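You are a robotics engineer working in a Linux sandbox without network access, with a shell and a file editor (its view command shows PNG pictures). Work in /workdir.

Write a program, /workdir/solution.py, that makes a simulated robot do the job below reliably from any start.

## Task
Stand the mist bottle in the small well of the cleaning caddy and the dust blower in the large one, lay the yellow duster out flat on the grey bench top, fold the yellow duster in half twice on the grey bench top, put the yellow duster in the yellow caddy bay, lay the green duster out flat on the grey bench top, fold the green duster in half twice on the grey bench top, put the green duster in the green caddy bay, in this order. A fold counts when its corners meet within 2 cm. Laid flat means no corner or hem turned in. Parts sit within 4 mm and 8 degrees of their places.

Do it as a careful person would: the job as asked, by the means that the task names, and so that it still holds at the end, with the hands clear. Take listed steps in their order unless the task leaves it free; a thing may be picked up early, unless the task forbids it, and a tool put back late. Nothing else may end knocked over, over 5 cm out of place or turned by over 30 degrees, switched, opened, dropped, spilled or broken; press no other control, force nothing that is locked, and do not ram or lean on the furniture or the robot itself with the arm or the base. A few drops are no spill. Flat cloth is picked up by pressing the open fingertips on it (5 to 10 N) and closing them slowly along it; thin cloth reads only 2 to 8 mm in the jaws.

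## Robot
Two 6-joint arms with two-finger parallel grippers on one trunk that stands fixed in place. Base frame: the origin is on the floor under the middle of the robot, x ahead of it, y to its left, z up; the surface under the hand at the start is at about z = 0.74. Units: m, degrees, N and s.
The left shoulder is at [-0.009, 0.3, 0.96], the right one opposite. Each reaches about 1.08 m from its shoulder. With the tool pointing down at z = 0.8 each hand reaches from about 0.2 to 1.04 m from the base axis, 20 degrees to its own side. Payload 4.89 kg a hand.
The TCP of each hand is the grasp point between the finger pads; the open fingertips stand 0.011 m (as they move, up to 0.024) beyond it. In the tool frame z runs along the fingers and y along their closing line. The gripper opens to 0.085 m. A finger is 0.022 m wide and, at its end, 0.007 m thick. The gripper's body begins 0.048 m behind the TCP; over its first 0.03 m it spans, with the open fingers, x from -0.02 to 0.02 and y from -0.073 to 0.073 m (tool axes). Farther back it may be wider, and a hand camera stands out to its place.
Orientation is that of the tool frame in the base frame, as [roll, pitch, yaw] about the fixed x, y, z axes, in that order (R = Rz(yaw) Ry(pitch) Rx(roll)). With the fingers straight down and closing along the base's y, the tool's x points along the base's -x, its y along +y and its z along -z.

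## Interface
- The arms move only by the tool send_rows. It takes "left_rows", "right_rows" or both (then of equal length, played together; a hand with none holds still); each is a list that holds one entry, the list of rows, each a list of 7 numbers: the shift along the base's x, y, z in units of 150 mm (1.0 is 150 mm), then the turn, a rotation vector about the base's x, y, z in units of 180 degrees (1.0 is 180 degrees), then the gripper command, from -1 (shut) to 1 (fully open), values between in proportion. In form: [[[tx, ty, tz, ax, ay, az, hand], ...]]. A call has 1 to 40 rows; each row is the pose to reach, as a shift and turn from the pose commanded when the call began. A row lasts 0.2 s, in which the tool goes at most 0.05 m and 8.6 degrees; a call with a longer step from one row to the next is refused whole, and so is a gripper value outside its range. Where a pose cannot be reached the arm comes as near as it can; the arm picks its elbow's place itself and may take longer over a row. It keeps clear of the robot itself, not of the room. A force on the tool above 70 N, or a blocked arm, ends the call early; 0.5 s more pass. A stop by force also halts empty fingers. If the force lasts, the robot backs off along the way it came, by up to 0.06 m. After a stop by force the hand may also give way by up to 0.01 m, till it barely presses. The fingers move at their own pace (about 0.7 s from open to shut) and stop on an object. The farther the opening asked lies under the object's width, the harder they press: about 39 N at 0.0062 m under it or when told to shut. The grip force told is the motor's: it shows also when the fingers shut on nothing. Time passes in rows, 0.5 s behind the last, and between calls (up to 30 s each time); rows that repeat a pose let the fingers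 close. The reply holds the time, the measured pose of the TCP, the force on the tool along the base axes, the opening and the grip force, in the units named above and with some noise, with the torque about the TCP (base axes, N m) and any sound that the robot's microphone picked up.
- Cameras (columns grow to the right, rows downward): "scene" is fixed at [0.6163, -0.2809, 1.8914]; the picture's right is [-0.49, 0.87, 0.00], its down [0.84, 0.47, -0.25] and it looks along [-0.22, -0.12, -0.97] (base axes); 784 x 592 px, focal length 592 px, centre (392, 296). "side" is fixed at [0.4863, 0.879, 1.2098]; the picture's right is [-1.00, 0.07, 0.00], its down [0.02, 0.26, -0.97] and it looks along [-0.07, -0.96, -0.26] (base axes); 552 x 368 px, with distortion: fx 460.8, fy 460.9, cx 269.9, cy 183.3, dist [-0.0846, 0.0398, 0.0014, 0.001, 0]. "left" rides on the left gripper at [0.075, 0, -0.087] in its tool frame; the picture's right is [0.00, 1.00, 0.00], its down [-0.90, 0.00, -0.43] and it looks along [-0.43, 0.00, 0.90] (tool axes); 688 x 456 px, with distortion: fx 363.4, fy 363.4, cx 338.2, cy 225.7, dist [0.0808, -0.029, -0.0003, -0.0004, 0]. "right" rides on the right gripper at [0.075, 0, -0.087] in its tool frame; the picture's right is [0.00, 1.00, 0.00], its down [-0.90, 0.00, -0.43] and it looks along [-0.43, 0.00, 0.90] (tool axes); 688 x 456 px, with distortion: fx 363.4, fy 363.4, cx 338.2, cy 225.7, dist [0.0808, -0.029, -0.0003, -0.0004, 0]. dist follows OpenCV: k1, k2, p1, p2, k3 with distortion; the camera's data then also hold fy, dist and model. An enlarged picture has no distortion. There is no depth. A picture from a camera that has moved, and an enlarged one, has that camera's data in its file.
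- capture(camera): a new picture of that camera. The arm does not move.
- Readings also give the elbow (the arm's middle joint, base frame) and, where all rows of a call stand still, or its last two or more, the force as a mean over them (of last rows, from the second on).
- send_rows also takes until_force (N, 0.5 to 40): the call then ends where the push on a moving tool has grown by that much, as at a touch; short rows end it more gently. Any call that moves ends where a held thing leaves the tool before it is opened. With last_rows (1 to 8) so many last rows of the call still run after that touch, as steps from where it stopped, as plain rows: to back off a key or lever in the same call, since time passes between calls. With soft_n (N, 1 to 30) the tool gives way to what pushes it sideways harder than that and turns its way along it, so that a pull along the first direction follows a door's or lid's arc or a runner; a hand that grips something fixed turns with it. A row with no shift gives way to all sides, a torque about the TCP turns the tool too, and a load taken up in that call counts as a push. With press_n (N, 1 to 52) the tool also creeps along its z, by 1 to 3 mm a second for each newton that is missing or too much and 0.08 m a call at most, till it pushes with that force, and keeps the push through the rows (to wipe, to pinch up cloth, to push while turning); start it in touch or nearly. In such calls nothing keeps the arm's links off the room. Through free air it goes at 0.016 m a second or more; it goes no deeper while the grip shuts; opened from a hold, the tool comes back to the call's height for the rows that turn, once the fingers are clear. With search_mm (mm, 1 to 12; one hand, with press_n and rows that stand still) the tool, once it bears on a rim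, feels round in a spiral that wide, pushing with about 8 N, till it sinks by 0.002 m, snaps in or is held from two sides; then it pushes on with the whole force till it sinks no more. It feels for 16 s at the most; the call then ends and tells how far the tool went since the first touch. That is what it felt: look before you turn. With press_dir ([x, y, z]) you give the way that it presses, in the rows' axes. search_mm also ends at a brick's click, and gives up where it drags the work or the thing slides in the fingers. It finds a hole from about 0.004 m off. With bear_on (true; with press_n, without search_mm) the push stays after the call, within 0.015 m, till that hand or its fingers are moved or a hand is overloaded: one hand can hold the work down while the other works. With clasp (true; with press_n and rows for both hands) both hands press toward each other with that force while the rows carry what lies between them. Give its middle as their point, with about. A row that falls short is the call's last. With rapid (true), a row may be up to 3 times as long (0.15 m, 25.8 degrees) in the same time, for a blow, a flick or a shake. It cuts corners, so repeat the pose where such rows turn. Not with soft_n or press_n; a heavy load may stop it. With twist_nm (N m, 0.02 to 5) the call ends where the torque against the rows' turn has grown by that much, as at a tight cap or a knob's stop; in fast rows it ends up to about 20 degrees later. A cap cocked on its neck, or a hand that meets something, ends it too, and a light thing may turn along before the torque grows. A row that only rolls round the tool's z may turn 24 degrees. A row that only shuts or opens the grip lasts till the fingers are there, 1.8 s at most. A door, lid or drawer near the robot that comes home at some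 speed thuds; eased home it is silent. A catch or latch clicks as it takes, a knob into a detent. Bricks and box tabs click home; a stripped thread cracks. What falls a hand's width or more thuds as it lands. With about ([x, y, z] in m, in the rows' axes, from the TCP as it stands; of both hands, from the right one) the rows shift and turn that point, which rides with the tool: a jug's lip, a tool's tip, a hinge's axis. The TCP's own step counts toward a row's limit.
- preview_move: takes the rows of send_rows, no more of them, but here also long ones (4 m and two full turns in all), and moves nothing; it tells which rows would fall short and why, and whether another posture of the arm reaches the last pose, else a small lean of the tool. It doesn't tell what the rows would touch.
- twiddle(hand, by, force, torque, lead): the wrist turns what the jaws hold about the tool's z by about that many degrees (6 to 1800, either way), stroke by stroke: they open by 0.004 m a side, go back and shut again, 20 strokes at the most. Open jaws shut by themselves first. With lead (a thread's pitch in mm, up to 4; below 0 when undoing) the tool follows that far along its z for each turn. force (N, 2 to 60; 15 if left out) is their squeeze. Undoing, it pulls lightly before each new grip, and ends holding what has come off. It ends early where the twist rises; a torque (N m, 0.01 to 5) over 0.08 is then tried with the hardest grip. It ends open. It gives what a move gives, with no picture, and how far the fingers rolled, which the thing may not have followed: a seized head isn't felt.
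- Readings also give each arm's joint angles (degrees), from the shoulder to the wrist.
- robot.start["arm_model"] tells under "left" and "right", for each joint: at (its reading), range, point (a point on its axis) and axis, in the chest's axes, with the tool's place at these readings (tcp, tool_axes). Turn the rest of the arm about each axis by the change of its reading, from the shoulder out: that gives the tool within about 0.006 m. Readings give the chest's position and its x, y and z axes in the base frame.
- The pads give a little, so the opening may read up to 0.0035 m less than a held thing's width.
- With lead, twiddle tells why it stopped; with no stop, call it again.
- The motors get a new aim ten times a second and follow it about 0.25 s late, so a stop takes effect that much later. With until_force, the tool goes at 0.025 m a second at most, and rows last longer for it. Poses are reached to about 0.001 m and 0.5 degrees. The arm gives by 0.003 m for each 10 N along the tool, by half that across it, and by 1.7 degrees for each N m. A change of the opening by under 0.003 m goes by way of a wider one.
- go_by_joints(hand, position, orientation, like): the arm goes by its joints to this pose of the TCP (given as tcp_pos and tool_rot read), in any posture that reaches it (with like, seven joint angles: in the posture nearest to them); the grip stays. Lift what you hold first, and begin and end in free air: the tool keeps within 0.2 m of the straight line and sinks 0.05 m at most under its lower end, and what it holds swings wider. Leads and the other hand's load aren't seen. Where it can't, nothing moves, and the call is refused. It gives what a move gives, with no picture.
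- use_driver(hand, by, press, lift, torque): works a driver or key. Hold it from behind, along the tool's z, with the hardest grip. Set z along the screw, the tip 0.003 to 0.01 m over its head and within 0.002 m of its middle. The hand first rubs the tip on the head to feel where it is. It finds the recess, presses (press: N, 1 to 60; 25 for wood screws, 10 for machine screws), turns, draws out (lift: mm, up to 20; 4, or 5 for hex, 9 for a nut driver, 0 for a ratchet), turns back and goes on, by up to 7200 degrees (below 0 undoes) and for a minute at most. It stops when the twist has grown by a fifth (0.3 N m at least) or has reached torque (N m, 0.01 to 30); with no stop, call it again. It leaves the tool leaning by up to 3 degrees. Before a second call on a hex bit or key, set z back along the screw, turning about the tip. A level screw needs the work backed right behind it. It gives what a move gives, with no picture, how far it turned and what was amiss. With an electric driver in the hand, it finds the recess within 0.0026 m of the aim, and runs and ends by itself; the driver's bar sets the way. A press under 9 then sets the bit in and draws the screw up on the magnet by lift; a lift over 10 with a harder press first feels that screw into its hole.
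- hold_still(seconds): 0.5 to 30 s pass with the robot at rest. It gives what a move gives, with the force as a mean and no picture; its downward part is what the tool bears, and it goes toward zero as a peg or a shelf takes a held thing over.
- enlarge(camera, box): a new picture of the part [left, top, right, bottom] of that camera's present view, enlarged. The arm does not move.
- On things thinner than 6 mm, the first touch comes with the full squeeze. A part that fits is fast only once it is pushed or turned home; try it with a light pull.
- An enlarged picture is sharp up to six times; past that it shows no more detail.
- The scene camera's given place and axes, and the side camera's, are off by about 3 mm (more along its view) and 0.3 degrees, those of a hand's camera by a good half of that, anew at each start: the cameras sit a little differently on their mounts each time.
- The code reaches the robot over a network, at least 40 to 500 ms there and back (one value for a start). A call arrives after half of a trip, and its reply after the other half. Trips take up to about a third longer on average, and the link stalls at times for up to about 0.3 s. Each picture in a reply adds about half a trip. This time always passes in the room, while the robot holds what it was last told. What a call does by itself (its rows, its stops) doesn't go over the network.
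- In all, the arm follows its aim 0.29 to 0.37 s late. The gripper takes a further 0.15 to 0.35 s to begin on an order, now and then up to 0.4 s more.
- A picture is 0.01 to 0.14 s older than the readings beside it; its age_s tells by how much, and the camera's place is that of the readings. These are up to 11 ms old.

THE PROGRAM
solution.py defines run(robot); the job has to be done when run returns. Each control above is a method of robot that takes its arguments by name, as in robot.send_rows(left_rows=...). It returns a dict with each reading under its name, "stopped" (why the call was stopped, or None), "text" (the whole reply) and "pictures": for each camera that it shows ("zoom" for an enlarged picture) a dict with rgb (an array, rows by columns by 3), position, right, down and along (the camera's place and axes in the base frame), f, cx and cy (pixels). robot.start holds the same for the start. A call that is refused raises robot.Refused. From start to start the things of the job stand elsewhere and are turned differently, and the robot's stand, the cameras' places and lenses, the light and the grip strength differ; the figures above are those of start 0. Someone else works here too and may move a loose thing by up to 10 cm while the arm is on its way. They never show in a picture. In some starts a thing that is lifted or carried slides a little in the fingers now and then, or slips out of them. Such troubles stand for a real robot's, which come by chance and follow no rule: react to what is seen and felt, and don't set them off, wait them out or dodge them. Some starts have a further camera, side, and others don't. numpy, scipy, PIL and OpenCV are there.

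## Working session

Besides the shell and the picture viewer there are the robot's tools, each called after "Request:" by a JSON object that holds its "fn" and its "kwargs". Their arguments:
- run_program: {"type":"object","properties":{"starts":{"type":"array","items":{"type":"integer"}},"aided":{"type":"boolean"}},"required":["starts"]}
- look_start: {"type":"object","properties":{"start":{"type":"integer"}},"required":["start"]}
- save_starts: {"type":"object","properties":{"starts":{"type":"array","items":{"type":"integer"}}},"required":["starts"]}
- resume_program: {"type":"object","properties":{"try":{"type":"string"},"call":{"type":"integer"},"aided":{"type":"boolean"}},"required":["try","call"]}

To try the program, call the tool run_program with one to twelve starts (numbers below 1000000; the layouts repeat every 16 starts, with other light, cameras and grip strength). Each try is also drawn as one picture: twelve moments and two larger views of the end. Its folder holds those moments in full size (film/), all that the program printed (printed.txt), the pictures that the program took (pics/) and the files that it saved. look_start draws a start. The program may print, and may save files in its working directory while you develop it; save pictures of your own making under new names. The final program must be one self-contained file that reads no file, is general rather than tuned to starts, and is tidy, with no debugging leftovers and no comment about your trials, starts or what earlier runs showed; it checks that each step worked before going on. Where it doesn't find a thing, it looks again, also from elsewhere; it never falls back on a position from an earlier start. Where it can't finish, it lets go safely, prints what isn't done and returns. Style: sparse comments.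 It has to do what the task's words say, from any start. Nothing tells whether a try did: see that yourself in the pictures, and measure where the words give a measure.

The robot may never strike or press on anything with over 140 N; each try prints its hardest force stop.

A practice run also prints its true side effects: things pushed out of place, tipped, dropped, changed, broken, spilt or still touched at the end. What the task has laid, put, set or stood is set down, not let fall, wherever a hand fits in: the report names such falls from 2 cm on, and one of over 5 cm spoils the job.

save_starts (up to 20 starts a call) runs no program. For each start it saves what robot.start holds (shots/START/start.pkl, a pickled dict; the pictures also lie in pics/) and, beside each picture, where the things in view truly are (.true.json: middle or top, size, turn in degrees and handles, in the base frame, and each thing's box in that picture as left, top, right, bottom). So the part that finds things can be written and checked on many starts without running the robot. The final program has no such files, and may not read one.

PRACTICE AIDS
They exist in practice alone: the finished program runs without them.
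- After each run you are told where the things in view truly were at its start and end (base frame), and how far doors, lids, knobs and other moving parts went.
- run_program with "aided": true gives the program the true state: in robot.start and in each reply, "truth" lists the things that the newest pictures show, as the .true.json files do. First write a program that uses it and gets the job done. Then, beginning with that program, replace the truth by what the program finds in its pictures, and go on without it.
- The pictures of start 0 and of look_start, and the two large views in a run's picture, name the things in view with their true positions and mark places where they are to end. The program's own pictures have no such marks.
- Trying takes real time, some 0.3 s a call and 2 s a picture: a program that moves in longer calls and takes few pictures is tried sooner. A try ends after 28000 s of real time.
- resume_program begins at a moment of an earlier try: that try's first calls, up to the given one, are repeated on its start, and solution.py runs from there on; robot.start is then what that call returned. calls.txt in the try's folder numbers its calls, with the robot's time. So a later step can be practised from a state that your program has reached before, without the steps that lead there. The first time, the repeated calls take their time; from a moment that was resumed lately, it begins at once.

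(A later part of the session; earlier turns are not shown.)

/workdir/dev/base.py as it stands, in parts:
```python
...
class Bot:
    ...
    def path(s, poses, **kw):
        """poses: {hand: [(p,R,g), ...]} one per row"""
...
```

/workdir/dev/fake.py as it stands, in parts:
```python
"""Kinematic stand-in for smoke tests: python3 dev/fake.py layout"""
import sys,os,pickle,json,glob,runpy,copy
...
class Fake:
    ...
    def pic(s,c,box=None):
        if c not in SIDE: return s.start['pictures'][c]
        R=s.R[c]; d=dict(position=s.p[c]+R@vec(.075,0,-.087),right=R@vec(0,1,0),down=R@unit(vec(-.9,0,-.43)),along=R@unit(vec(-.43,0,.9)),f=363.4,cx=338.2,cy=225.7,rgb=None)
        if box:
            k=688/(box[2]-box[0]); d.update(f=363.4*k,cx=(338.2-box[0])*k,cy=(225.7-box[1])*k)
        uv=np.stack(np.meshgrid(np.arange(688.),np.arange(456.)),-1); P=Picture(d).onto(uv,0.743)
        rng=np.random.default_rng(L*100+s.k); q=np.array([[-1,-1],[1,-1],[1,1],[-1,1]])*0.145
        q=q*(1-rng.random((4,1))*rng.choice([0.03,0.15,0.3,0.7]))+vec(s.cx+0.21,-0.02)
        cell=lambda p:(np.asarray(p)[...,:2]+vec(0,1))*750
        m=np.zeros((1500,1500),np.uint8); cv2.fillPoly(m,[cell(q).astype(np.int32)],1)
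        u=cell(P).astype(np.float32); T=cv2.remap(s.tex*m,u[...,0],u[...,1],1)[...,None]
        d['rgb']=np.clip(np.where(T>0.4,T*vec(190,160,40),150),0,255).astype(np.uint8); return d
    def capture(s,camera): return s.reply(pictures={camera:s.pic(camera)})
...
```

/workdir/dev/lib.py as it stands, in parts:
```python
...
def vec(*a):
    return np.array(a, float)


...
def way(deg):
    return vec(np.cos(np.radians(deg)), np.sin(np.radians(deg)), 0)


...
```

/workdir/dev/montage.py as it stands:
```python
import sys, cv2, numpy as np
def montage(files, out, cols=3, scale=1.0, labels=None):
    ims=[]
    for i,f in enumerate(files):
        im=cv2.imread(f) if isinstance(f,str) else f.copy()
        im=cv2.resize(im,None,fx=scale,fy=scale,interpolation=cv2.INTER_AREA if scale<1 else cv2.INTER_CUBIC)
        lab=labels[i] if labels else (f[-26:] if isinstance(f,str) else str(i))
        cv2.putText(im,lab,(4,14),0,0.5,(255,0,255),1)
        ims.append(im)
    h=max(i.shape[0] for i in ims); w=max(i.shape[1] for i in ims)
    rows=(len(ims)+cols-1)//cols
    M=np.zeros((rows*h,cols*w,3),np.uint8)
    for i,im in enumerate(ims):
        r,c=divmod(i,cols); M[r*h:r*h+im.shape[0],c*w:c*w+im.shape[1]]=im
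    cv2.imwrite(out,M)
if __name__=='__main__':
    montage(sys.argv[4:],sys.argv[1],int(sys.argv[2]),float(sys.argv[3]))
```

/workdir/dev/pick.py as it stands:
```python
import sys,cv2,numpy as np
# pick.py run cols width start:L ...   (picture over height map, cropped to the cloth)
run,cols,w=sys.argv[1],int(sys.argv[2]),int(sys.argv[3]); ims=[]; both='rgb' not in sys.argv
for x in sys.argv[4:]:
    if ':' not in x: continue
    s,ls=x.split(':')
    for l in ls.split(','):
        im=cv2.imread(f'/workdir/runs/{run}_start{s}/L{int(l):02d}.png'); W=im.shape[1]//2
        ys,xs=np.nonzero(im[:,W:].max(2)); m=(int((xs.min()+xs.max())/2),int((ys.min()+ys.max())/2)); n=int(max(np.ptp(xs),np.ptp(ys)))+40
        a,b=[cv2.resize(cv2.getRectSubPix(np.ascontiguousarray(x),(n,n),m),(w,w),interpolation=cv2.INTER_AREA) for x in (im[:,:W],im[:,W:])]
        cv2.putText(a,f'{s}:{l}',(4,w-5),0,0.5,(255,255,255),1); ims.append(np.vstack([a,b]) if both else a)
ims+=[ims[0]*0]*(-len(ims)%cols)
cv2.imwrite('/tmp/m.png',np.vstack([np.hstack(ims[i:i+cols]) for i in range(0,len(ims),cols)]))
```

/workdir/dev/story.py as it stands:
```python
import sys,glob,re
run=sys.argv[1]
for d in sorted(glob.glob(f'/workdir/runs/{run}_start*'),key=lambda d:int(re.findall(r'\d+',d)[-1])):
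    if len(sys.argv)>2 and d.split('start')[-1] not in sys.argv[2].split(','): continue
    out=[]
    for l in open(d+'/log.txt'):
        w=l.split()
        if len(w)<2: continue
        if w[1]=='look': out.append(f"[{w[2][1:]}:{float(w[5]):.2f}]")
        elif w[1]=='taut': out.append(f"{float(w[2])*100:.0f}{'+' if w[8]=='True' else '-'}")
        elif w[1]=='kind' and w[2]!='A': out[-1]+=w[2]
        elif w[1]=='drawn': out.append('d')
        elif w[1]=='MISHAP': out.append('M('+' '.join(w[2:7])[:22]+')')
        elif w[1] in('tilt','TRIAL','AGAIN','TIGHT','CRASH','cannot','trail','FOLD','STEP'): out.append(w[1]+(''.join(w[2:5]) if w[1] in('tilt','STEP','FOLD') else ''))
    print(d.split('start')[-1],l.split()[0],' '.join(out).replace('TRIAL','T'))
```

```bash
cd /workdir; python3 - <<'E'
s=open('dev/fake.py').read()
s=s.replace("""        cell=lambda p""","""        log=open('log.txt').read() if os.path.exists('log.txt') else ''; log=log[log.rfind('STEP'):]; green=log.startswith('STEP green')
        if log.count('tilt ')==1: q=np.array([[0,-1],[1,-1],[1,1],[0,1]])*0.145+vec(s.cx+0.115,-0.02)
        if log.count('tilt ')==2: q=np.array([[0,0],[1,0],[1,1],[0,1]])*0.145+vec(s.cx+0.085,-0.08)
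        if 'trail' not in log: q=np.array([way(x)[:2] for x in range(0,360,30)])*0.08+next(t['centre'][:2] for t in s.start['truth'] if t['name']==('green' if green else 'yellow')+' duster')
        cell=lambda p""").replace("T*vec(190,160,40)","T*(vec(60,150,80) if green else vec(190,160,40))").replace("*0.15+1","*0.15+1; s.tex=np.maximum(s.tex,0.5)")
open('dev/fake.py','w').write(s)
E
for L in 0 2 3 12 14; do timeout 250 python3 dev/fake.py $L 2>&1 | tail -5;  grep -E "MISHAP|TIGHT|tilt|FOLD|cannot|trail" /tmp/fake/000_start$L/log.txt | cut -c1-200 | head -30; done
```

```text
ok 0 1444
[13|3|c9] trail right 1
[81|8|c47] tilt 28 {left:(-269.6 0 0) right:(-89.56 0 0)}
[105|10|c61] FOLD V13
[105|10|c61] tilt 20 {left:(1.307 8 0) right:(-88.69 -24 1)}
[158|12|c94] MISHAP the duster is out of sight
[203|16|c119] trail left -1
[257|20|c145] trail left -1
[316|24|c174] trail left -1
[374|27|c203] trail left -1
[432|32|c232] trail left -1
[485|37|c258] trail left 1
[543|40|c287] trail left -1
[597|43|c313] trail left 1
[654|47|c342] trail left -1
[708|51|c368] trail left -1
[766|54|c397] trail left -1
[825|58|c426] trail left 1
[890|62|c458] trail left -1
[943|66|c484] trail left -1
[996|69|c510] trail left -1
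[1049|74|c536] trail left 1
[1112|78|c568] trail left -1
[1170|82|c597] trail left -1
[1223|86|c623] trail left 1
[1281|91|c652] trail right -1
[1343|94|c684] trail left 1
[1402|97|c713] trail left 1
ok 2 1571
[13|1|c9] trail right 1
[126|7|c70] trail left 1
[143|8|c79] tilt 28 {left:(-88.97 0 0) right:(-88.97 0 0)}
[167|9|c93] FOLD PP
[167|9|c93] tilt 20 {left:(-88.54 16 1) right:(-88.54 -24 1)}
[185|10|c103] TIGHT ((-0.002639 0.08129 0.0897 0.1732) [0.713,-0.076,0.84] [0.794,-0.089,0.84])
[220|11|c126] MISHAP the duster is out of sight
[272|14|c154] trail left -1
[330|17|c183] trail left -1
[388|21|c212] trail left 1
[449|24|c244] trail left -1
[508|28|c273] trail left -1
[566|33|c302] trail left -1
[625|37|c331] trail left -1
[684|41|c360] trail left 1
[747|46|c392] trail left 1
[808|50|c424] trail left -1
[867|54|c453] trail left 1
[929|57|c485] trail left -1
[987|62|c514] trail left 1
[1048|66|c546] trail left 1
[1111|69|c578] trail left 1
[1174|73|c610] trail left -1
[1232|79|c639] trail left 1
[1294|83|c671] trail left -1
[1352|87|c700] trail left -1
[1410|91|c729] trail left -1
[1469|95|c758] trail left -1
[1527|98|c787] trail left -1
ok 3 1427
[13|2|c9] trail right 1
[26|4|c15] tilt 28 {left:(-269.4 0 0) right:(-89.36 0 0)}
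[50|5|c29] FOLD PP
[50|5|c29] tilt 20 {left:(-88.85 8 1) right:(-88.85 -32 1)}
[68|6|c39] TIGHT ((-0.0006757 0.08237 0.01449 0.1363) [0.762,-0.127,0.84] [0.845,-0.139,0.84])
[103|7|c62] MISHAP the duster is out of sight
[153|11|c90] trail left 1
[216|15|c122] trail left 1
[274|18|c151] trail left 1
[331|21|c180] trail right -1
[388|25|c209] trail left 1
[445|29|c238] trail left -1
[498|33|c264] trail left 1
[561|36|c296] trail left -1
[619|39|c325] trail left -1
[677|43|c354] trail left -1
[730|47|c380] trail left 1
[792|50|c412] trail left 1
[850|54|c441] trail left 1
[916|58|c473] trail left 1
[974|62|c502] trail left -1
[1027|65|c528] trail left -1
[1080|68|c554] trail left -1
[1138|72|c583] trail left -1
[1196|75|c612] trail left 1
[1259|79|c644] trail left -1
[1320|84|c673] trail left 1
[1378|89|c702] trail right -1
ok 12 1590
[13|2|c9] trail right 1
[114|9|c65] trail left 1
[166|12|c92] tilt 28 {left:(-89.5 0 0) right:(-89.5 0 0)}
[190|13|c106] FOLD V13
[190|14|c106] tilt 20 {left:(1.166 0 0) right:(-88.83 -24 1)}
[209|14|c116] TIGHT ((-0.001815 0.08279 0.04731 0.164) [0.702,-0.083,0.84] [0.805,-0.089,0.84])
[242|15|c139] MISHAP the duster is out of sight
[292|19|c167] trail left -1
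[350|23|c196] trail left -1
[408|25|c225] trail left 1
[470|29|c257] trail left -1
[527|33|c286] trail left -1
[585|36|c315] trail left -1
[643|40|c344] trail left -1
[701|44|c373] trail left -1
[759|49|c402] trail left 1
[820|55|c434] trail left 1
[882|59|c466] trail left 1
[945|64|c498] trail left -1
[1003|67|c527] trail left 1
[1064|72|c559] trail left 1
[1126|76|c591] trail left 1
[1187|80|c623] trail left -1
[1245|84|c652] trail left -1
[1303|88|c681] trail left 1
[1365|91|c713] trail left 1
[1427|94|c745] trail left 1
[1488|98|c777] trail left -1
[1547|101|c806] trail left -1
ok 14 1813
[14|2|c9] trail right 1
[223|14|c130] trail right -1
[309|20|c176] trail left 1
[404|25|c231] tilt 28 {left:(-269.4 0 0) right:(-89.43 0 0)}
[427|26|c245] FOLD PP
[427|26|c245] tilt 20 {left:(-88.85 8 1) right:(-268.9 32 1)}
[446|27|c255] TIGHT ((-0.004909 0.08316 0.02568 0.1315) [0.763,-0.079,0.84] [0.844,-0.092,0.84])
[482|28|c278] MISHAP the duster is out of sight
[532|31|c306] trail left -1
[590|34|c335] trail left 1
[653|36|c367] trail left -1
[711|40|c396] trail left 1
[768|44|c425] trail left 1
[830|47|c457] trail right -1
[895|50|c489] trail left 1
[958|53|c521] trail left 1
[1015|56|c550] trail left 1
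[1073|59|c579] trail left -1
[1133|63|c608] trail left -1
[1186|66|c634] trail left -1
[1240|70|c660] trail left -1
[1298|72|c689] trail left 1
[1360|75|c721] trail left -1
[1418|79|c750] trail left -1
[1477|83|c779] trail left 1
[1539|86|c811] trail left -1
[1592|90|c837] trail right -1
[1649|93|c866] trail left 1
[1714|97|c898] trail left -1
[1775|99|c927] trail left -1
```

Request:
{"fn": "run_program", "kwargs": {"starts": [48,50,51,52,60,61,62,64,66,67,68,76], "aided": true}}

```text
start 48: the program ran to its end; ended at 654 s after 295 calls; force stops 0; side effects: none; picture: runs/017_start48/film.png
truly, at the start (base frame, m): mist bottle middle [0.444, -0.123, 0.8], turned -54.0 degrees; dust blower middle [0.593, -0.365, 0.799], turned -172.0 degrees; yellow duster middle [0.555, -0.772, 0.765]; grey bench top top [0.648, -0.227, 0.74], turned -90.0 degrees; yellow caddy bay top [0.585, -0.192, 0.744], turned -90.0 degrees; green duster middle [0.712, -0.797, 0.762]; green caddy bay top [0.392, -0.192, 0.744], turned -90.0 degrees; cleaning caddy middle [0.488, -0.155, 0.753], turned -90.0 degrees
truly, at the end (base frame, m): mist bottle middle [0.444, -0.123, 0.8], turned -54.0 degrees; dust blower middle [0.593, -0.365, 0.799], turned -172.0 degrees; yellow duster middle [0.572, -0.185, 0.761]; grey bench top top [0.648, -0.227, 0.74], turned -90.0 degrees; yellow caddy bay top [0.585, -0.192, 0.744], turned -90.0 degrees; green duster middle [0.808, -0.018, 0.75]; green caddy bay top [0.392, -0.192, 0.744], turned -90.0 degrees; teal t-shirt middle [0.607, 0.325, 0.774]; wash basket middle [0.51, 0.332, 0.775], turned -90.0 degrees; cleaning caddy middle [0.488, -0.155, 0.753], turned -90.0 degrees; teal t-shirt middle [0.413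, 0.34, 0.774]

start 50: the program ran to its end; ended at 515 s after 250 calls; force stops 0; side effects: none; picture: runs/017_start50/film.png
truly, at the start (base frame, m): mist bottle middle [0.577, -0.19, 0.8], turned 116.0 degrees; dust blower middle [0.449, 0.076, 0.799], turned 167.0 degrees; yellow duster middle [0.668, -0.475, 0.765]; grey bench top top [0.598, -0.177, 0.74], turned -90.0 degrees; yellow caddy bay top [0.535, -0.142, 0.744], turned -90.0 degrees; green duster middle [0.513, -0.439, 0.762]; green caddy bay top [0.342, -0.142, 0.744], turned -90.0 degrees; cleaning caddy middle [0.438, -0.105, 0.753], turned -90.0 degrees; cloth tub middle [0.58, -0.46, 0.765], turned 77.0 degrees
truly, at the end (base frame, m): mist bottle middle [0.577, -0.19, 0.8], turned 116.0 degrees; dust blower middle [0.449, 0.076, 0.799], turned 167.0 degrees; yellow duster middle [0.336, -0.158, 0.753]; grey bench top top [0.598, -0.177, 0.74], turned -90.0 degrees; yellow caddy bay top [0.535, -0.142, 0.744], turned -90.0 degrees; green duster middle [0.77, -0.018, 0.747]; green caddy bay top [0.342, -0.142, 0.744], turned -90.0 degrees; cloth tub middle [0.58, -0.46, 0.765], turned 77.0 degrees; teal t-shirt middle [0.557, 0.375, 0.774]; cleaning caddy middle [0.438, -0.105, 0.753], turned -90.0 degrees; wash basket middle [0.46, 0.382, 0.775], turned -90.0 degrees

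start 51: the program ran to its end; ended at 541 s after 237 calls; force stops 0; side effects: none; picture: runs/017_start51/film.png
truly, at the start (base frame, m): mist bottle middle [0.415, 0.122, 0.758], turned -88.0 degrees; dust blower middle [0.696, -0.403, 0.799], turned -126.0 degrees; yellow duster middle [0.513, -0.762, 0.765]; grey bench top top [0.648, -0.277, 0.74], turned -90.0 degrees; yellow caddy bay top [0.585, -0.242, 0.744], turned -90.0 degrees; green duster middle [0.67, -0.733, 0.762]; green caddy bay top [0.392, -0.242, 0.744], turned -90.0 degrees; cleaning caddy middle [0.488, -0.205, 0.753], turned -90.0 degrees; cloth tub middle [0.599, -0.74, 0.765], turned -80.0 degrees; teal t-shirt middle [0.607, 0.275, 0.774]
truly, at the end (base frame, m): mist bottle middle [0.415, 0.122, 0.758], turned -88.0 degrees; dust blower middle [0.696, -0.403, 0.799], turned -126.0 degrees; yellow duster middle [0.586, -0.25, 0.756]; grey bench top top [0.648, -0.277, 0.74], turned -90.0 degrees; yellow caddy bay top [0.585, -0.242, 0.744], turned -90.0 degrees; green duster middle [0.789, -0.047, 0.749]; green caddy bay top [0.392, -0.242, 0.744], turned -90.0 degrees; teal t-shirt middle [0.607, 0.275, 0.774]; wash basket middle [0.51, 0.282, 0.775], turned -90.0 degrees; cleaning caddy middle [0.488, -0.205, 0.753], turned -90.0 degrees; teal t-shirt middle [0.413, 0.29, 0.774]; cloth tub middle [0.599, -0.74, 0.765], turned -80.0 degrees

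start 52: the program ran to its end; ended at 736 s after 311 calls; force stops 0; side effects: none; picture: runs/017_start52/film.png
truly, at the start (base frame, m): mist bottle middle [0.456, -0.312, 0.796], turned -171.0 degrees; dust blower middle [0.534, -0.043, 0.811], turned 86.0 degrees; yellow duster middle [0.534, -0.71, 0.765]; grey bench top top [0.648, -0.227, 0.74], turned -90.0 degrees; yellow caddy bay top [0.585, -0.192, 0.744], turned -90.0 degrees; green duster middle [0.689, -0.746, 0.762]; green caddy bay top [0.392, -0.192, 0.744], turned -90.0 degrees; cleaning caddy middle [0.488, -0.155, 0.753], turned -90.0 degrees; teal t-shirt middle [0.607, 0.324, 0.774]; cloth tub middle [0.622, -0.724, 0.765], turned -103.0 degrees; wash basket middle [0.51, 0.332, 0.775], turned -90.0 degrees
truly, at the end (base frame, m): mist bottle middle [0.456, -0.312, 0.796], turned -171.0 degrees; dust blower middle [0.534, -0.043, 0.811], turned 86.0 degrees; yellow duster middle [0.59, -0.207, 0.755]; grey bench top top [0.648, -0.227, 0.74], turned -90.0 degrees; yellow caddy bay top [0.584, -0.192, 0.744], turned -90.0 degrees; green duster middle [0.814, -0.023, 0.751]; green caddy bay top [0.391, -0.192, 0.744], turned -90.0 degrees; teal t-shirt middle [0.607, 0.324, 0.774]; wash basket middle [0.51, 0.332, 0.775], turned -90.0 degrees; cleaning caddy middle [0.488, -0.155, 0.753], turned -90.0 degrees; teal t-shirt middle [0.413, 0.34, 0.774]

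start 60: the program ran to its end; ended at 1047 s after 413 calls; force stops 0; side effects: cloth yellow is still touched; picture: runs/017_start60/film.png
truly, at the start (base frame, m): mist bottle middle [0.425, 0.108, 0.766], turned -68.0 degrees; dust blower middle [0.509, 0.191, 0.799], turned 46.0 degrees; yellow duster middle [0.595, -0.363, 0.765]; grey bench top top [0.598, -0.077, 0.74], turned -90.0 degrees; yellow caddy bay top [0.534, -0.042, 0.744], turned -90.0 degrees; green duster middle [0.438, -0.389, 0.762]; green caddy bay top [0.341, -0.042, 0.744], turned -90.0 degrees; cloth tub middle [0.509, -0.383, 0.765], turned 99.0 degrees; cleaning caddy middle [0.438, -0.005, 0.753], turned -90.0 degrees
truly, at the end (base frame, m): mist bottle middle [0.425, 0.108, 0.766], turned -67.0 degrees; dust blower middle [0.509, 0.191, 0.799], turned 46.0 degrees; yellow duster middle [0.775, -0.014, 0.742]; grey bench top top [0.598, -0.077, 0.74], turned -90.0 degrees; yellow caddy bay top [0.534, -0.042, 0.744], turned -90.0 degrees; green duster middle [0.439, -0.389, 0.761]; green caddy bay top [0.341, -0.042, 0.744], turned -90.0 degrees; cleaning caddy middle [0.438, -0.005, 0.753], turned -90.0 degrees; cloth tub middle [0.509, -0.383, 0.765], turned 99.0 degrees; teal t-shirt middle [0.557, 0.475, 0.774]; wash basket middle [0.46, 0.482, 0.775], turned -90.0 degrees

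start 61: the program ran to its end; ended at 1197 s after 641 calls; force stops 0; side effects: cloth green is still touched; picture: runs/017_start61/film.png
truly, at the start (base frame, m): mist bottle middle [0.449, -0.048, 0.796], turned 102.0 degrees; dust blower middle [0.649, -0.386, 0.799], turned -50.0 degrees; yellow duster middle [0.649, -0.582, 0.765]; grey bench top top [0.648, -0.277, 0.74], turned -90.0 degrees; yellow caddy bay top [0.585, -0.242, 0.744], turned -90.0 degrees; green duster middle [0.493, -0.611, 0.762]; green caddy bay top [0.392, -0.242, 0.744], turned -90.0 degrees; cleaning caddy middle [0.488, -0.205, 0.753], turned -90.0 degrees; cloth tub middle [0.563, -0.604, 0.765], turned 101.0 degrees
truly, at the end (base frame, m): mist bottle middle [0.449, -0.048, 0.796], turned 102.0 degrees; dust blower middle [0.649, -0.386, 0.799], turned -50.0 degrees; yellow duster middle [0.562, -0.236, 0.76]; grey bench top top [0.648, -0.277, 0.74], turned -90.0 degrees; yellow caddy bay top [0.585, -0.242, 0.744], turned -90.0 degrees; green duster middle [0.828, -0.046, 0.743]; green caddy bay top [0.392, -0.242, 0.744], turned -90.0 degrees; cleaning caddy middle [0.488, -0.205, 0.753], turned -90.0 degrees; teal t-shirt middle [0.607, 0.275, 0.774]; wash basket middle [0.51, 0.282, 0.775], turned -90.0 degrees; teal t-shirt middle [0.413, 0.29, 0.774]

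start 62: the program ran to its end; ended at 1192 s after 637 calls; force stops 0; side effects: cloth green is still touched; picture: runs/017_start62/film.png
truly, at the start (base frame, m): mist bottle middle [0.604, -0.214, 0.8], turned -43.0 degrees; dust blower middle [0.656, -0.367, 0.799], turned -107.0 degrees; yellow duster middle [0.396, -0.7, 0.765]; grey bench top top [0.648, -0.227, 0.74], turned -90.0 degrees; yellow caddy bay top [0.585, -0.192, 0.744], turned -90.0 degrees; green duster middle [0.555, -0.683, 0.762]; green caddy bay top [0.392, -0.192, 0.744], turned -90.0 degrees; cleaning caddy middle [0.488, -0.155, 0.753], turned -90.0 degrees; cloth tub middle [0.484, -0.685, 0.765], turned -84.0 degrees
truly, at the end (base frame, m): mist bottle middle [0.604, -0.214, 0.8], turned -43.0 degrees; dust blower middle [0.656, -0.367, 0.799], turned -107.0 degrees; yellow duster middle [0.37, -0.196, 0.762]; grey bench top top [0.648, -0.227, 0.74], turned -90.0 degrees; yellow caddy bay top [0.585, -0.192, 0.744], turned -90.0 degrees; green duster middle [0.833, -0.005, 0.742]; green caddy bay top [0.392, -0.192, 0.744], turned -90.0 degrees; cleaning caddy middle [0.488, -0.155, 0.753], turned -90.0 degrees; teal t-shirt middle [0.607, 0.326, 0.774]; wash basket middle [0.509, 0.333, 0.775], turned -90.0 degrees; teal t-shirt middle [0.412, 0.34, 0.774]

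start 64: the program ran to its end; ended at 996 s after 488 calls; force stops 0; side effects: none; picture: runs/017_start64/film.png
truly, at the start (base frame, m): mist bottle middle [0.444, -0.123, 0.8], turned -54.0 degrees; dust blower middle [0.593, -0.365, 0.799], turned -172.0 degrees; yellow duster middle [0.555, -0.772, 0.765]; grey bench top top [0.648, -0.227, 0.74], turned -90.0 degrees; yellow caddy bay top [0.585, -0.192, 0.744], turned -90.0 degrees; green duster middle [0.712, -0.797, 0.762]; green caddy bay top [0.392, -0.192, 0.744], turned -90.0 degrees; cloth tub middle [0.644, -0.78, 0.765], turned -99.0 degrees; cleaning caddy middle [0.488, -0.155, 0.753], turned -90.0 degrees
truly, at the end (base frame, m): mist bottle middle [0.444, -0.123, 0.8], turned -54.0 degrees; dust blower middle [0.593, -0.365, 0.799], turned -172.0 degrees; yellow duster middle [0.587, -0.206, 0.753]; grey bench top top [0.648, -0.227, 0.74], turned -90.0 degrees; yellow caddy bay top [0.585, -0.192, 0.744], turned -90.0 degrees; green duster middle [0.788, -0.004, 0.753]; green caddy bay top [0.392, -0.192, 0.744], turned -90.0 degrees; teal t-shirt middle [0.607, 0.325, 0.774]; wash basket middle [0.51, 0.332, 0.775], turned -90.0 degrees; cleaning caddy middle [0.488, -0.155, 0.753], turned -90.0 degrees; teal t-shirt middle [0.413, 0.34, 0.774]

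start 66: the program ran to its end; ended at 608 s after 301 calls; force stops 0; side effects: none; picture: runs/017_start66/film.png
truly, at the start (base frame, m): mist bottle middle [0.577, -0.19, 0.8], turned 116.0 degrees; dust blower middle [0.449, 0.076, 0.799], turned 167.0 degrees; yellow duster middle [0.668, -0.475, 0.765]; grey bench top top [0.598, -0.177, 0.74], turned -90.0 degrees; yellow caddy bay top [0.535, -0.142, 0.744], turned -90.0 degrees; green duster middle [0.513, -0.439, 0.762]; green caddy bay top [0.342, -0.142, 0.744], turned -90.0 degrees; cleaning caddy middle [0.438, -0.105, 0.753], turned -90.0 degrees; cloth tub middle [0.58, -0.46, 0.765], turned 77.0 degrees
truly, at the end (base frame, m): mist bottle middle [0.577, -0.19, 0.8], turned 116.0 degrees; dust blower middle [0.449, 0.076, 0.799], turned 167.0 degrees; yellow duster middle [0.334, -0.152, 0.759]; grey bench top top [0.598, -0.177, 0.74], turned -90.0 degrees; yellow caddy bay top [0.535, -0.142, 0.744], turned -90.0 degrees; green duster middle [0.751, 0.003, 0.753]; green caddy bay top [0.342, -0.142, 0.744], turned -90.0 degrees; cloth tub middle [0.58, -0.46, 0.765], turned 77.0 degrees; teal t-shirt middle [0.557, 0.375, 0.774]; wash basket middle [0.46, 0.382, 0.775], turned -90.0 degrees; cleaning caddy middle [0.438, -0.105, 0.753], turned -90.0 degrees; teal t-shirt middle [0.363, 0.39, 0.774]

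start 67: the program ran to its end; ended at 475 s after 223 calls; force stops 0; side effects: none; picture: runs/017_start67/film.png
truly, at the start (base frame, m): mist bottle middle [0.415, 0.121, 0.758], turned -88.0 degrees; dust blower middle [0.696, -0.403, 0.799], turned -126.0 degrees; yellow duster middle [0.513, -0.762, 0.765]; grey bench top top [0.648, -0.277, 0.74], turned -90.0 degrees; yellow caddy bay top [0.584, -0.242, 0.744], turned -90.0 degrees; green duster middle [0.669, -0.733, 0.762]; green caddy bay top [0.391, -0.242, 0.744], turned -90.0 degrees; cleaning caddy middle [0.488, -0.205, 0.753], turned -90.0 degrees; teal t-shirt middle [0.607, 0.274, 0.774]; cloth tub middle [0.599, -0.74, 0.765], turned -80.0 degrees; wash basket middle [0.51, 0.282, 0.775], turned -90.0 degrees; teal t-shirt middle [0.413, 0.29, 0.774]
truly, at the end (base frame, m): mist bottle middle [0.415, 0.121, 0.758], turned -88.0 degrees; dust blower middle [0.696, -0.403, 0.799], turned -126.0 degrees; yellow duster middle [0.572, -0.231, 0.76]; grey bench top top [0.648, -0.277, 0.74], turned -90.0 degrees; yellow caddy bay top [0.584, -0.242, 0.744], turned -90.0 degrees; green duster middle [0.803, -0.046, 0.748]; green caddy bay top [0.391, -0.242, 0.744], turned -90.0 degrees; teal t-shirt middle [0.607, 0.274, 0.774]; wash basket middle [0.51, 0.282, 0.775], turned -90.0 degrees; cleaning caddy middle [0.488, -0.205, 0.753], turned -90.0 degrees; teal t-shirt middle [0.413, 0.29, 0.774]; cloth tub middle [0.599, -0.74, 0.765], turned -80.0 degrees

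start 68: the program ran to its end; ended at 483 s after 347 calls; force stops 0; side effects: cloth tub was pushed out of place; picture: runs/017_start68/film.png
truly, at the start (base frame, m): mist bottle middle [0.456, -0.312, 0.796], turned -171.0 degrees; dust blower middle [0.534, -0.043, 0.811], turned 86.0 degrees; yellow duster middle [0.534, -0.71, 0.765]; grey bench top top [0.648, -0.227, 0.74], turned -90.0 degrees; yellow caddy bay top [0.585, -0.192, 0.744], turned -90.0 degrees; green duster middle [0.689, -0.746, 0.762]; green caddy bay top [0.392, -0.192, 0.744], turned -90.0 degrees; cleaning caddy middle [0.488, -0.155, 0.753], turned -90.0 degrees; cloth tub middle [0.622, -0.724, 0.765], turned -103.0 degrees
truly, at the end (base frame, m): mist bottle middle [0.456, -0.312, 0.796], turned -171.0 degrees; dust blower middle [0.522, -0.027, 0.811], turned 88.0 degrees; yellow duster middle [0.566, -0.197, 0.755]; grey bench top top [0.648, -0.227, 0.74], turned -90.0 degrees; yellow caddy bay top [0.578, -0.173, 0.744], turned -87.0 degrees; green duster middle [0.925, -0.455, 0.76]; green caddy bay top [0.386, -0.181, 0.744], turned -87.0 degrees; teal t-shirt middle [0.607, 0.325, 0.774]; wash basket middle [0.51, 0.332, 0.775], turned -90.0 degrees; teal t-shirt middle [0.413, 0.34, 0.774]

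start 76: the program ran to its end; ended at 551 s after 369 calls; force stops 0; side effects: none; picture: runs/017_start76/film.png
truly, at the start (base frame, m): mist bottle middle [0.425, 0.108, 0.766], turned -68.0 degrees; dust blower middle [0.509, 0.191, 0.799], turned 46.0 degrees; yellow duster middle [0.595, -0.363, 0.765]; grey bench top top [0.598, -0.077, 0.74], turned -90.0 degrees; yellow caddy bay top [0.534, -0.042, 0.744], turned -90.0 degrees; green duster middle [0.438, -0.389, 0.762]; green caddy bay top [0.341, -0.042, 0.744], turned -90.0 degrees; cloth tub middle [0.509, -0.383, 0.765], turned 99.0 degrees; cleaning caddy middle [0.438, -0.005, 0.753], turned -90.0 degrees
truly, at the end (base frame, m): mist bottle middle [0.425, 0.108, 0.766], turned -68.0 degrees; dust blower middle [0.509, 0.191, 0.799], turned 46.0 degrees; yellow duster middle [0.533, -0.059, 0.752]; grey bench top top [0.598, -0.077, 0.74], turned -90.0 degrees; yellow caddy bay top [0.534, -0.042, 0.744], turned -90.0 degrees; green duster middle [0.515, -0.36, 0.766]; green caddy bay top [0.341, -0.042, 0.744], turned -90.0 degrees; teal t-shirt middle [0.557, 0.475, 0.774]; wash basket middle [0.46, 0.482, 0.775], turned -90.0 degrees; teal t-shirt middle [0.363, 0.49, 0.774]
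```

```bash
cd /workdir; python3 dev/story.py 017 | sed 's/M(the duster is out of)/M(oos)/g' | cut -c1-900; python3 dev/montage.py /tmp/m.png 5 0.58 $(ls runs/017_start*/F*.png); ls runs/017_start*/F*.png | tr '\n' ' ' | sed 's#runs/017_start##g'
```

```text
48 [650|1973|c293] STEPyellow [01:0.20] trail [02:0.28] 12- [03:0.69] 12+ [04:0.66] 20- [05:0.99] d [06:1.01] tilt28{left:(-269.60 [07:0.50] FOLDV13 tilt20{left:(0.75470 [08:0.31] [09:0.30] STEPgreen [10:0.23] trail [11:0.21] 23+ [12:0.38] 22- [13:0.77] 17- [14:0.80] 21+ [15:0.86] d d [16:0.85] d d [17:0.86] d [18:0.87] d [19:0.86] 23- [20:0.89] d d [21:0.94] tilt28{left:(87.090 [22:0.52] FOLDPP tilt20{right:(89.2516 TIGHT [23:0.26]
50 [511|1635|c248] STEPyellow [01:0.19] trail [02:0.25] M(the cloth is not in) [03:0.23] 14+ [04:0.27] trail [05:0.32] 25- [06:0.39] 21+ [07:0.82] d d [08:0.91] d [09:0.96] tilt28{left:(81.450 [10:0.48] FOLDPP tilt20{left:(-99.018 TIGHT [11:0.28] [12:0.29] STEPgreen [13:0.24] trail [14:0.19] 10- [15:0.36] 21+ [16:0.77] 20- [17:0.92] d d [18:0.96] tilt28{left:(89.010 [19:0.50] FOLDV13 tilt20{left:(0.71020 TIGHT [20:0.26]
51 [537|1713|c235] STEPyellow [01:0.20] M(the cloth is not in) [02:0.21] trail [03:0.29] 10+ [04:0.29] trail [05:0.51] 25+ [06:0.63] 19- [07:0.93] d d [08:0.98] tilt28{left:(88.510 [09:0.50] FOLDPP tilt20{left:(-87.488 [10:0.27] [11:0.30] STEPgreen [12:0.23] trail [13:0.27] 20+ [14:0.61] 21- [15:0.97] d d [16:0.95] d [17:1.00] tilt40{left:(-88.09-8 [18:0.49] FOLDV13 tilt20{right:(3.5540 [19:0.30]
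52 [731|2105|c309] STEPyellow [01:0.20] trail [02:0.28] 21+ [03:0.30] trail [04:0.40] 17- [05:0.40] trail [06:0.40] 16- [07:0.63] 18- [08:0.66] 19- [09:0.70] 17+ [10:0.91] d d [11:0.93] d [12:0.98] tilt28{left:(84.260 [13:0.50] FOLDV13 tilt20{left:(-3.0230 [14:0.25] [15:0.29] STEPgreen [16:0.23] trail [17:0.20] 10- [18:0.20] trail [19:0.50] 23+ [20:0.80] 21- [21:0.89] d d [22:0.98] tilt28{left:(-269.40 [23:0.50] FOLDPP tilt20{left:(-88.5224 TIGHT [24:0.24]
60 [1047|2844|c413] STEPyellow [01:0.20] trail [02:0.18] 22+ [03:0.29] M(the cloth is not in) [04:0.26] trail [05:0.30] 20+ [06:0.35] trail [07:0.32] 30- [08:0.30] trail [09:0.33] 28- [10:0.37] trail [11:0.36] 13+ [12:0.46] 23+ [13:0.46] trail [14:0.38] 22- [15:0.33] trail [16:0.38] 17- [17:0.37] M(the cloth is not in) [18:0.36] trail [19:0.44] 20+ [20:0.42] trail [21:0.35] 27+ [22:0.49] 26+ [23:0.42] trail [24:0.36] 29- [25:0.42] 22+ [26:0.76] 23- [27:0.89] d d [28:0.88] d d [29:0.93] d [30:0.90] d d [31:0.91] 22-
61 [1196|2753|c641] STEPyellow [01:0.19] trail [02:0.41] 14- [03:0.55] 20- [04:0.97] d d [05:0.98] tilt28{left:(-269.20 [06:0.49] FOLDV13 tilt20{left:(-1.1190 [07:0.34] [08:0.33] STEPgreen [09:0.24] trail [10:0.27] 12- [11:0.27] trail [12:0.32] 13- [13:0.61] 19- [14:0.91] d d [15:0.97] d [16:0.93] d d [17:0.94] d d [18:0.96] 21+ [19:0.94] d [20:0.93] d [21:0.93] d d [22:0.94] d [23:0.94] 20+ [24:0.93] d d [25:0.95] d d [26:0.96] d d [27:0.94] d d [28:0.84] 19+ [29:0.94] d d [30:0.95] d d [31:0.95] d d [32:0.82] d d [33:0.90] 19- [34:0.95] d d [35:0.97] d [36:0.91] d d [37:0.94] d [38:0.95] 19- [39:0.92] d [40:0.95] d d [41:0.97] d [42:0.97] d [43:0.94] 21- [44:0.95] d d [45:0.95] d [46:0.95] d d [47:0.95] d d [48:0.95] 20- [49:0.94] d [50:0.91] d d [51:0.95] d [52:0.95] d d [53:0.96] 20-
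62 [1192|2748|c637] STEPyellow [01:0.20] trail [02:0.37] 21+ [03:0.68] M(the cloth is not in) [04:0.64] 19- [05:0.89] d d [06:0.96] d [07:0.99] tilt28{left:(87.310 [08:0.50] FOLDPP tilt20{left:(-92.0424 TIGHT [09:0.31] [10:0.25] STEPgreen [11:0.24] trail [12:0.25] 27+ [13:0.25] trail [14:0.34] 19- [15:0.77] 20- [16:0.96] d d [17:0.98] d [18:0.95] d d [19:0.99] d [20:0.98] 21- [21:0.97] d d [22:0.98] d [23:0.97] d [24:0.95] d d [25:0.99] 21- [26:0.98] d [27:0.98] d [28:0.96] d [29:0.95] d [30:0.96] M(the cloth is not in) [31:0.92] d d [32:0.98] d [33:0.99] d [34:0.94] d [35:0.96] 20- [36:0.92] d d [37:0.97] d [38:0.94] d d [39:0.98] d [40:0.97] 20- [41:0.91] d d [42:0.96] d [43:0.97] d d [44:0.96] d [45:0.96] 21- [46:0.96] cannot d cannot [47:0.88] d d [48:0.96] d d [49:0.97] d [50:0.93] 20- [51:0.97] d d [52:0.97] d [53:0.94] d [54:0.96] d [55:0.97] 21-
64 [992|2787|c486] STEPyellow [01:0.21] trail [02:0.44] 28- [03:0.51] 14+ [04:0.47] trail [05:0.49] 28- [06:0.47] trail [07:0.24] 22- [08:0.25] trail [09:0.27] 16- [10:0.38] 13+ [11:0.43] trail [12:0.45] 15+ [13:0.34] trail [14:0.43] 26+ [15:0.51] 15- [16:0.68] 19- [17:0.89] d d [18:0.97] d [19:0.96] d d [20:1.00] d [21:0.99] 21- [22:0.97] d [23:0.99] d [24:0.99] tilt28{left:(-268.50 [25:0.50] FOLDV13 tilt20{right:(4.9350 [26:0.24] [27:0.25] STEPgreen [28:0.23] trail [29:0.16] 15- [30:0.20] trail [31:0.27] 11+ [32:0.32] 15- [33:0.56] 22- [34:0.94] d [35:0.98] d [36:0.98] tilt28{left:(-266.50 [37:0.50] FOLDPP tilt20{left:(-86.6132 TIGHT [38:0.30]
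66 [604|1838|c299] STEPyellow [01:0.20] trail [02:0.23] 30- [03:0.41] 21+ [04:0.94] d [05:0.96] d [06:0.94] d [07:0.96] d [08:0.98] 22- [09:0.93] d d [10:0.93] d [11:1.00] tilt28{left:(-82.820 [12:0.49] FOLDPP tilt20{left:(-81.668 TIGHT [13:0.27] [14:0.26] STEPgreen [15:0.24] trail [16:0.19] 11+ [17:0.24] 13- [18:0.63] 20+ [19:0.59] trail [20:0.43] 22- [21:0.79] 21+ [22:0.95] d [23:0.97] tilt28{left:(-88.770 [24:0.50] FOLDV13 tilt20{left:(2.6570 TIGHT [25:0.22]
67 [471|1545|c221] STEPyellow [01:0.20] trail [02:0.29] 26- [03:0.44] 17+ [04:0.76] 20- [05:0.97] d d [06:0.99] tilt28{left:(89.050 [07:0.50] FOLDPP tilt20{left:(-89.338 [08:0.24] [09:0.28] STEPgreen [10:0.24] trail [11:0.15] 15+ [12:0.40] 13- [13:0.56] 21- [14:0.96] d d [15:0.99] tilt28{left:(89.870 [16:0.51] FOLDV13 tilt20{left:(0.9550 [17:0.31]
68 [481|1136|c346] STEPyellow [01:0.21] trail [02:0.44] 17+ [03:0.71] 19- [04:0.97] d [05:1.01] d [06:1.03] tilt28{left:(87.830 [07:0.49] FOLDV13 tilt20{left:(-1.1450 [08:0.31] [09:0.32] STEPgreen M(oos) M(oos) M(oos) M(oos) M(oos) M(oos) M(oos) M(oos) M(oos) M(oos) M(oos) M(oos) M(oos) M(oos) M(oos) M(oos) M(oos) M(oos) M(oos) M(oos) M(oos) M(oos) M(oos) M(oos) M(oos) M(oos) M(oos) M(oos) M(oos) M(oos) M(oos) M(oos) M(oos) M(oos) M(oos) M(oos) M(oos) M(oos) M(oos) M(oos) M(oos) M(oos) M(oos) M(oos) M(oos) M(oos) M(oos) M(oos)
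76 [549|1438|c368] STEPyellow [01:0.20] trail [02:0.23] 20+ [03:0.38] 22+ [04:0.59] 22- [05:0.85] d [06:0.88] d [07:0.89] d [08:0.97] tilt28{left:(-87.090 [09:0.49] FOLDV13 tilt20{right:(3.0870 [10:0.28] [11:0.27] STEPgreen [12:0.25] trail TIGHT M(out of reach left [0.4) TIGHT M(out of reach left [0.4) TIGHT M(oos) M(oos) M(oos) M(oos) M(oos) M(oos) M(oos) M(oos) M(oos) M(oos) M(oos) M(oos) M(oos) M(oos) M(oos) M(oos) M(oos) M(oos) M(oos) M(oos) M(oos) M(oos) M(oos) M(oos) M(oos) M(oos) M(oos) M(oos) M(oos) M(oos) M(oos) M(oos) M(oos) M(oos) M(oos) M(oos) M(oos) M(oos) M(oos) M(oos) M(oos) M(oos) M(oos)
48/F08.png 48/F23.png 50/F11.png 50/F20.png 51/F10.png 51/F19.png 52/F14.png 52/F24.png 61/F07.png 62/F09.png 64/F26.png 64/F38.png 66/F13.png 66/F25.png 67/F08.png 67/F17.png 68/F08.png 76/F10.png 
```

View /tmp/m.png

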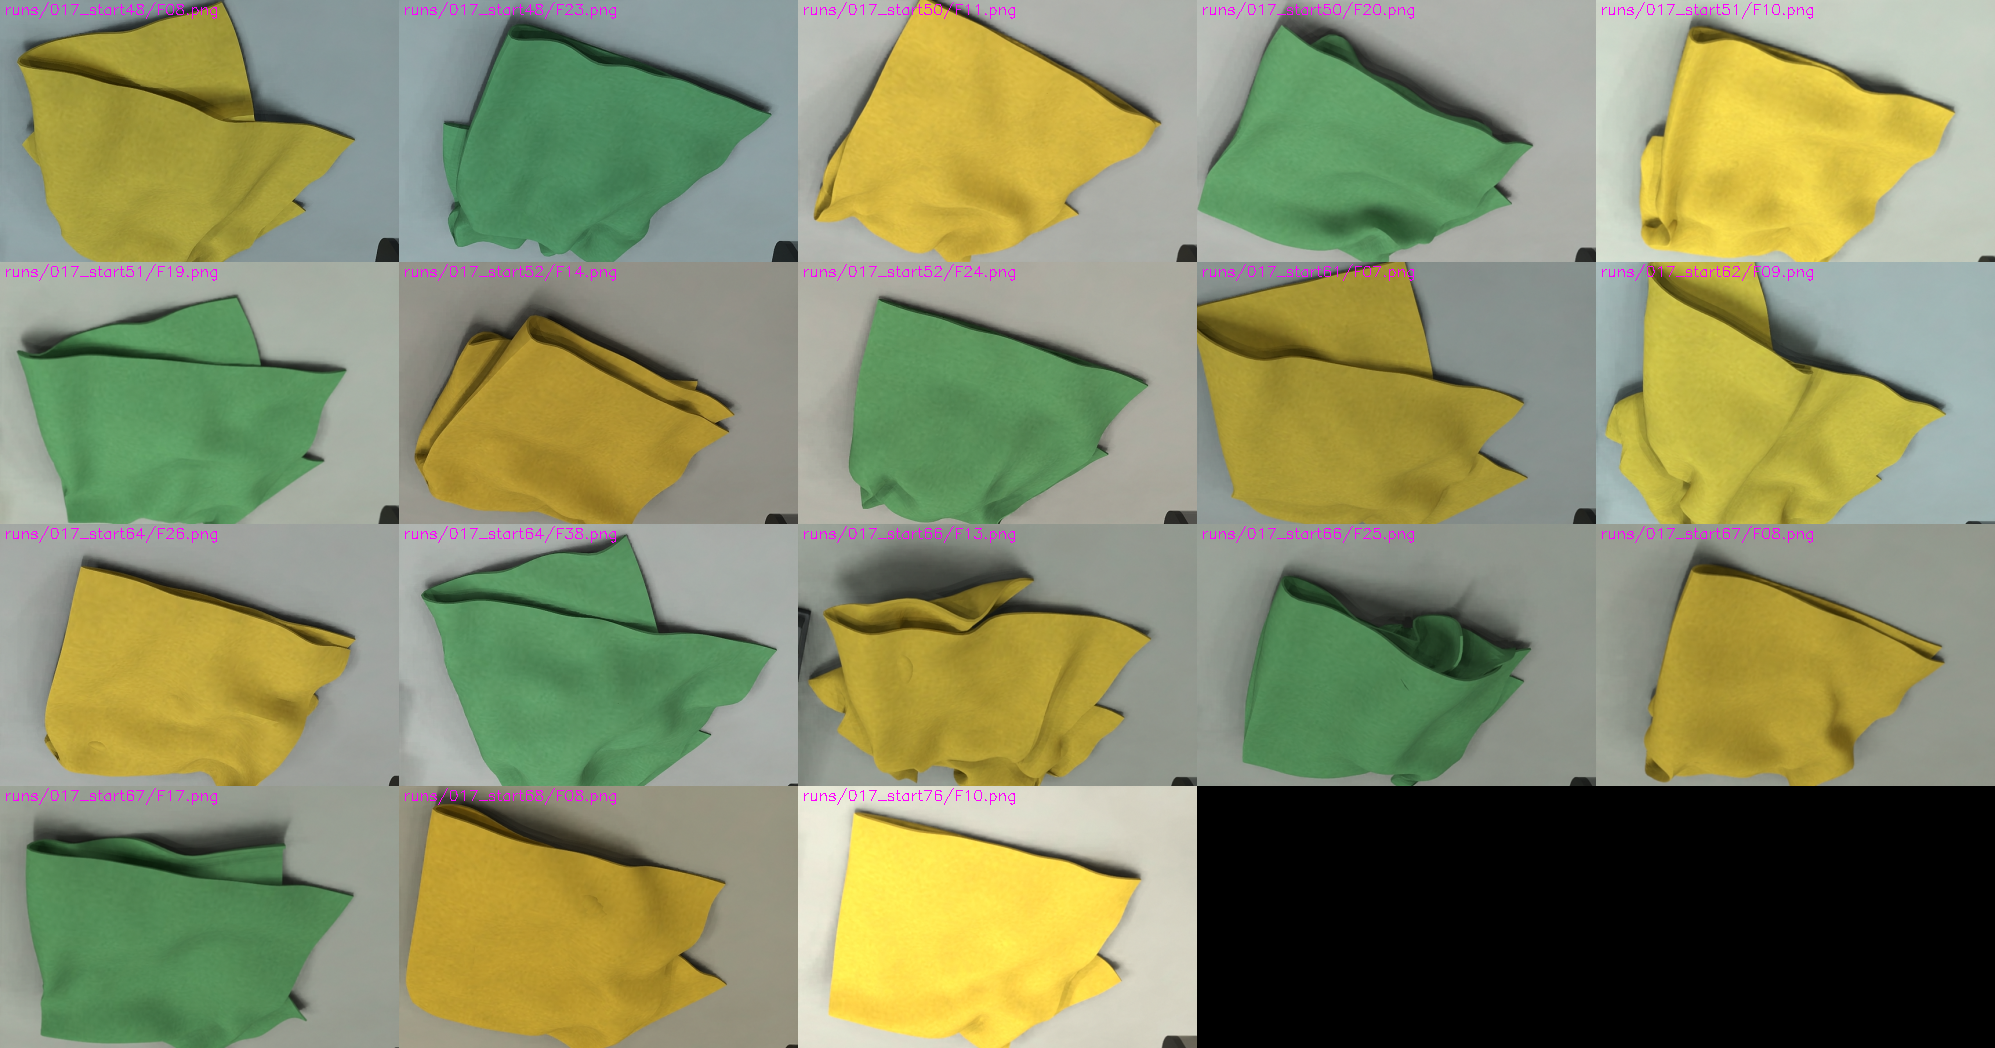

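```bash
cd /workdir; python3 dev/pick.py 017 9 220 48:6,7,8,21,22,23 50:9,10,11,18,19,20 51:8,9,10,17,18,19 52:12,13,14,22,23,24 61:5,6,7 62:7,8,9 64:24,25,26,36,37,38 66:11,12,13,23,24,25 67:6,7,8,15,16,17 68:6,7,8 76:8,9,10 rgb; cp /tmp/m.png /tmp/m1.png; python3 dev/montage.py /tmp/m.png 6 0.6 runs/017_start{48,50,51,52,67,64}/P0[25].png
```

```text
(no output)
```

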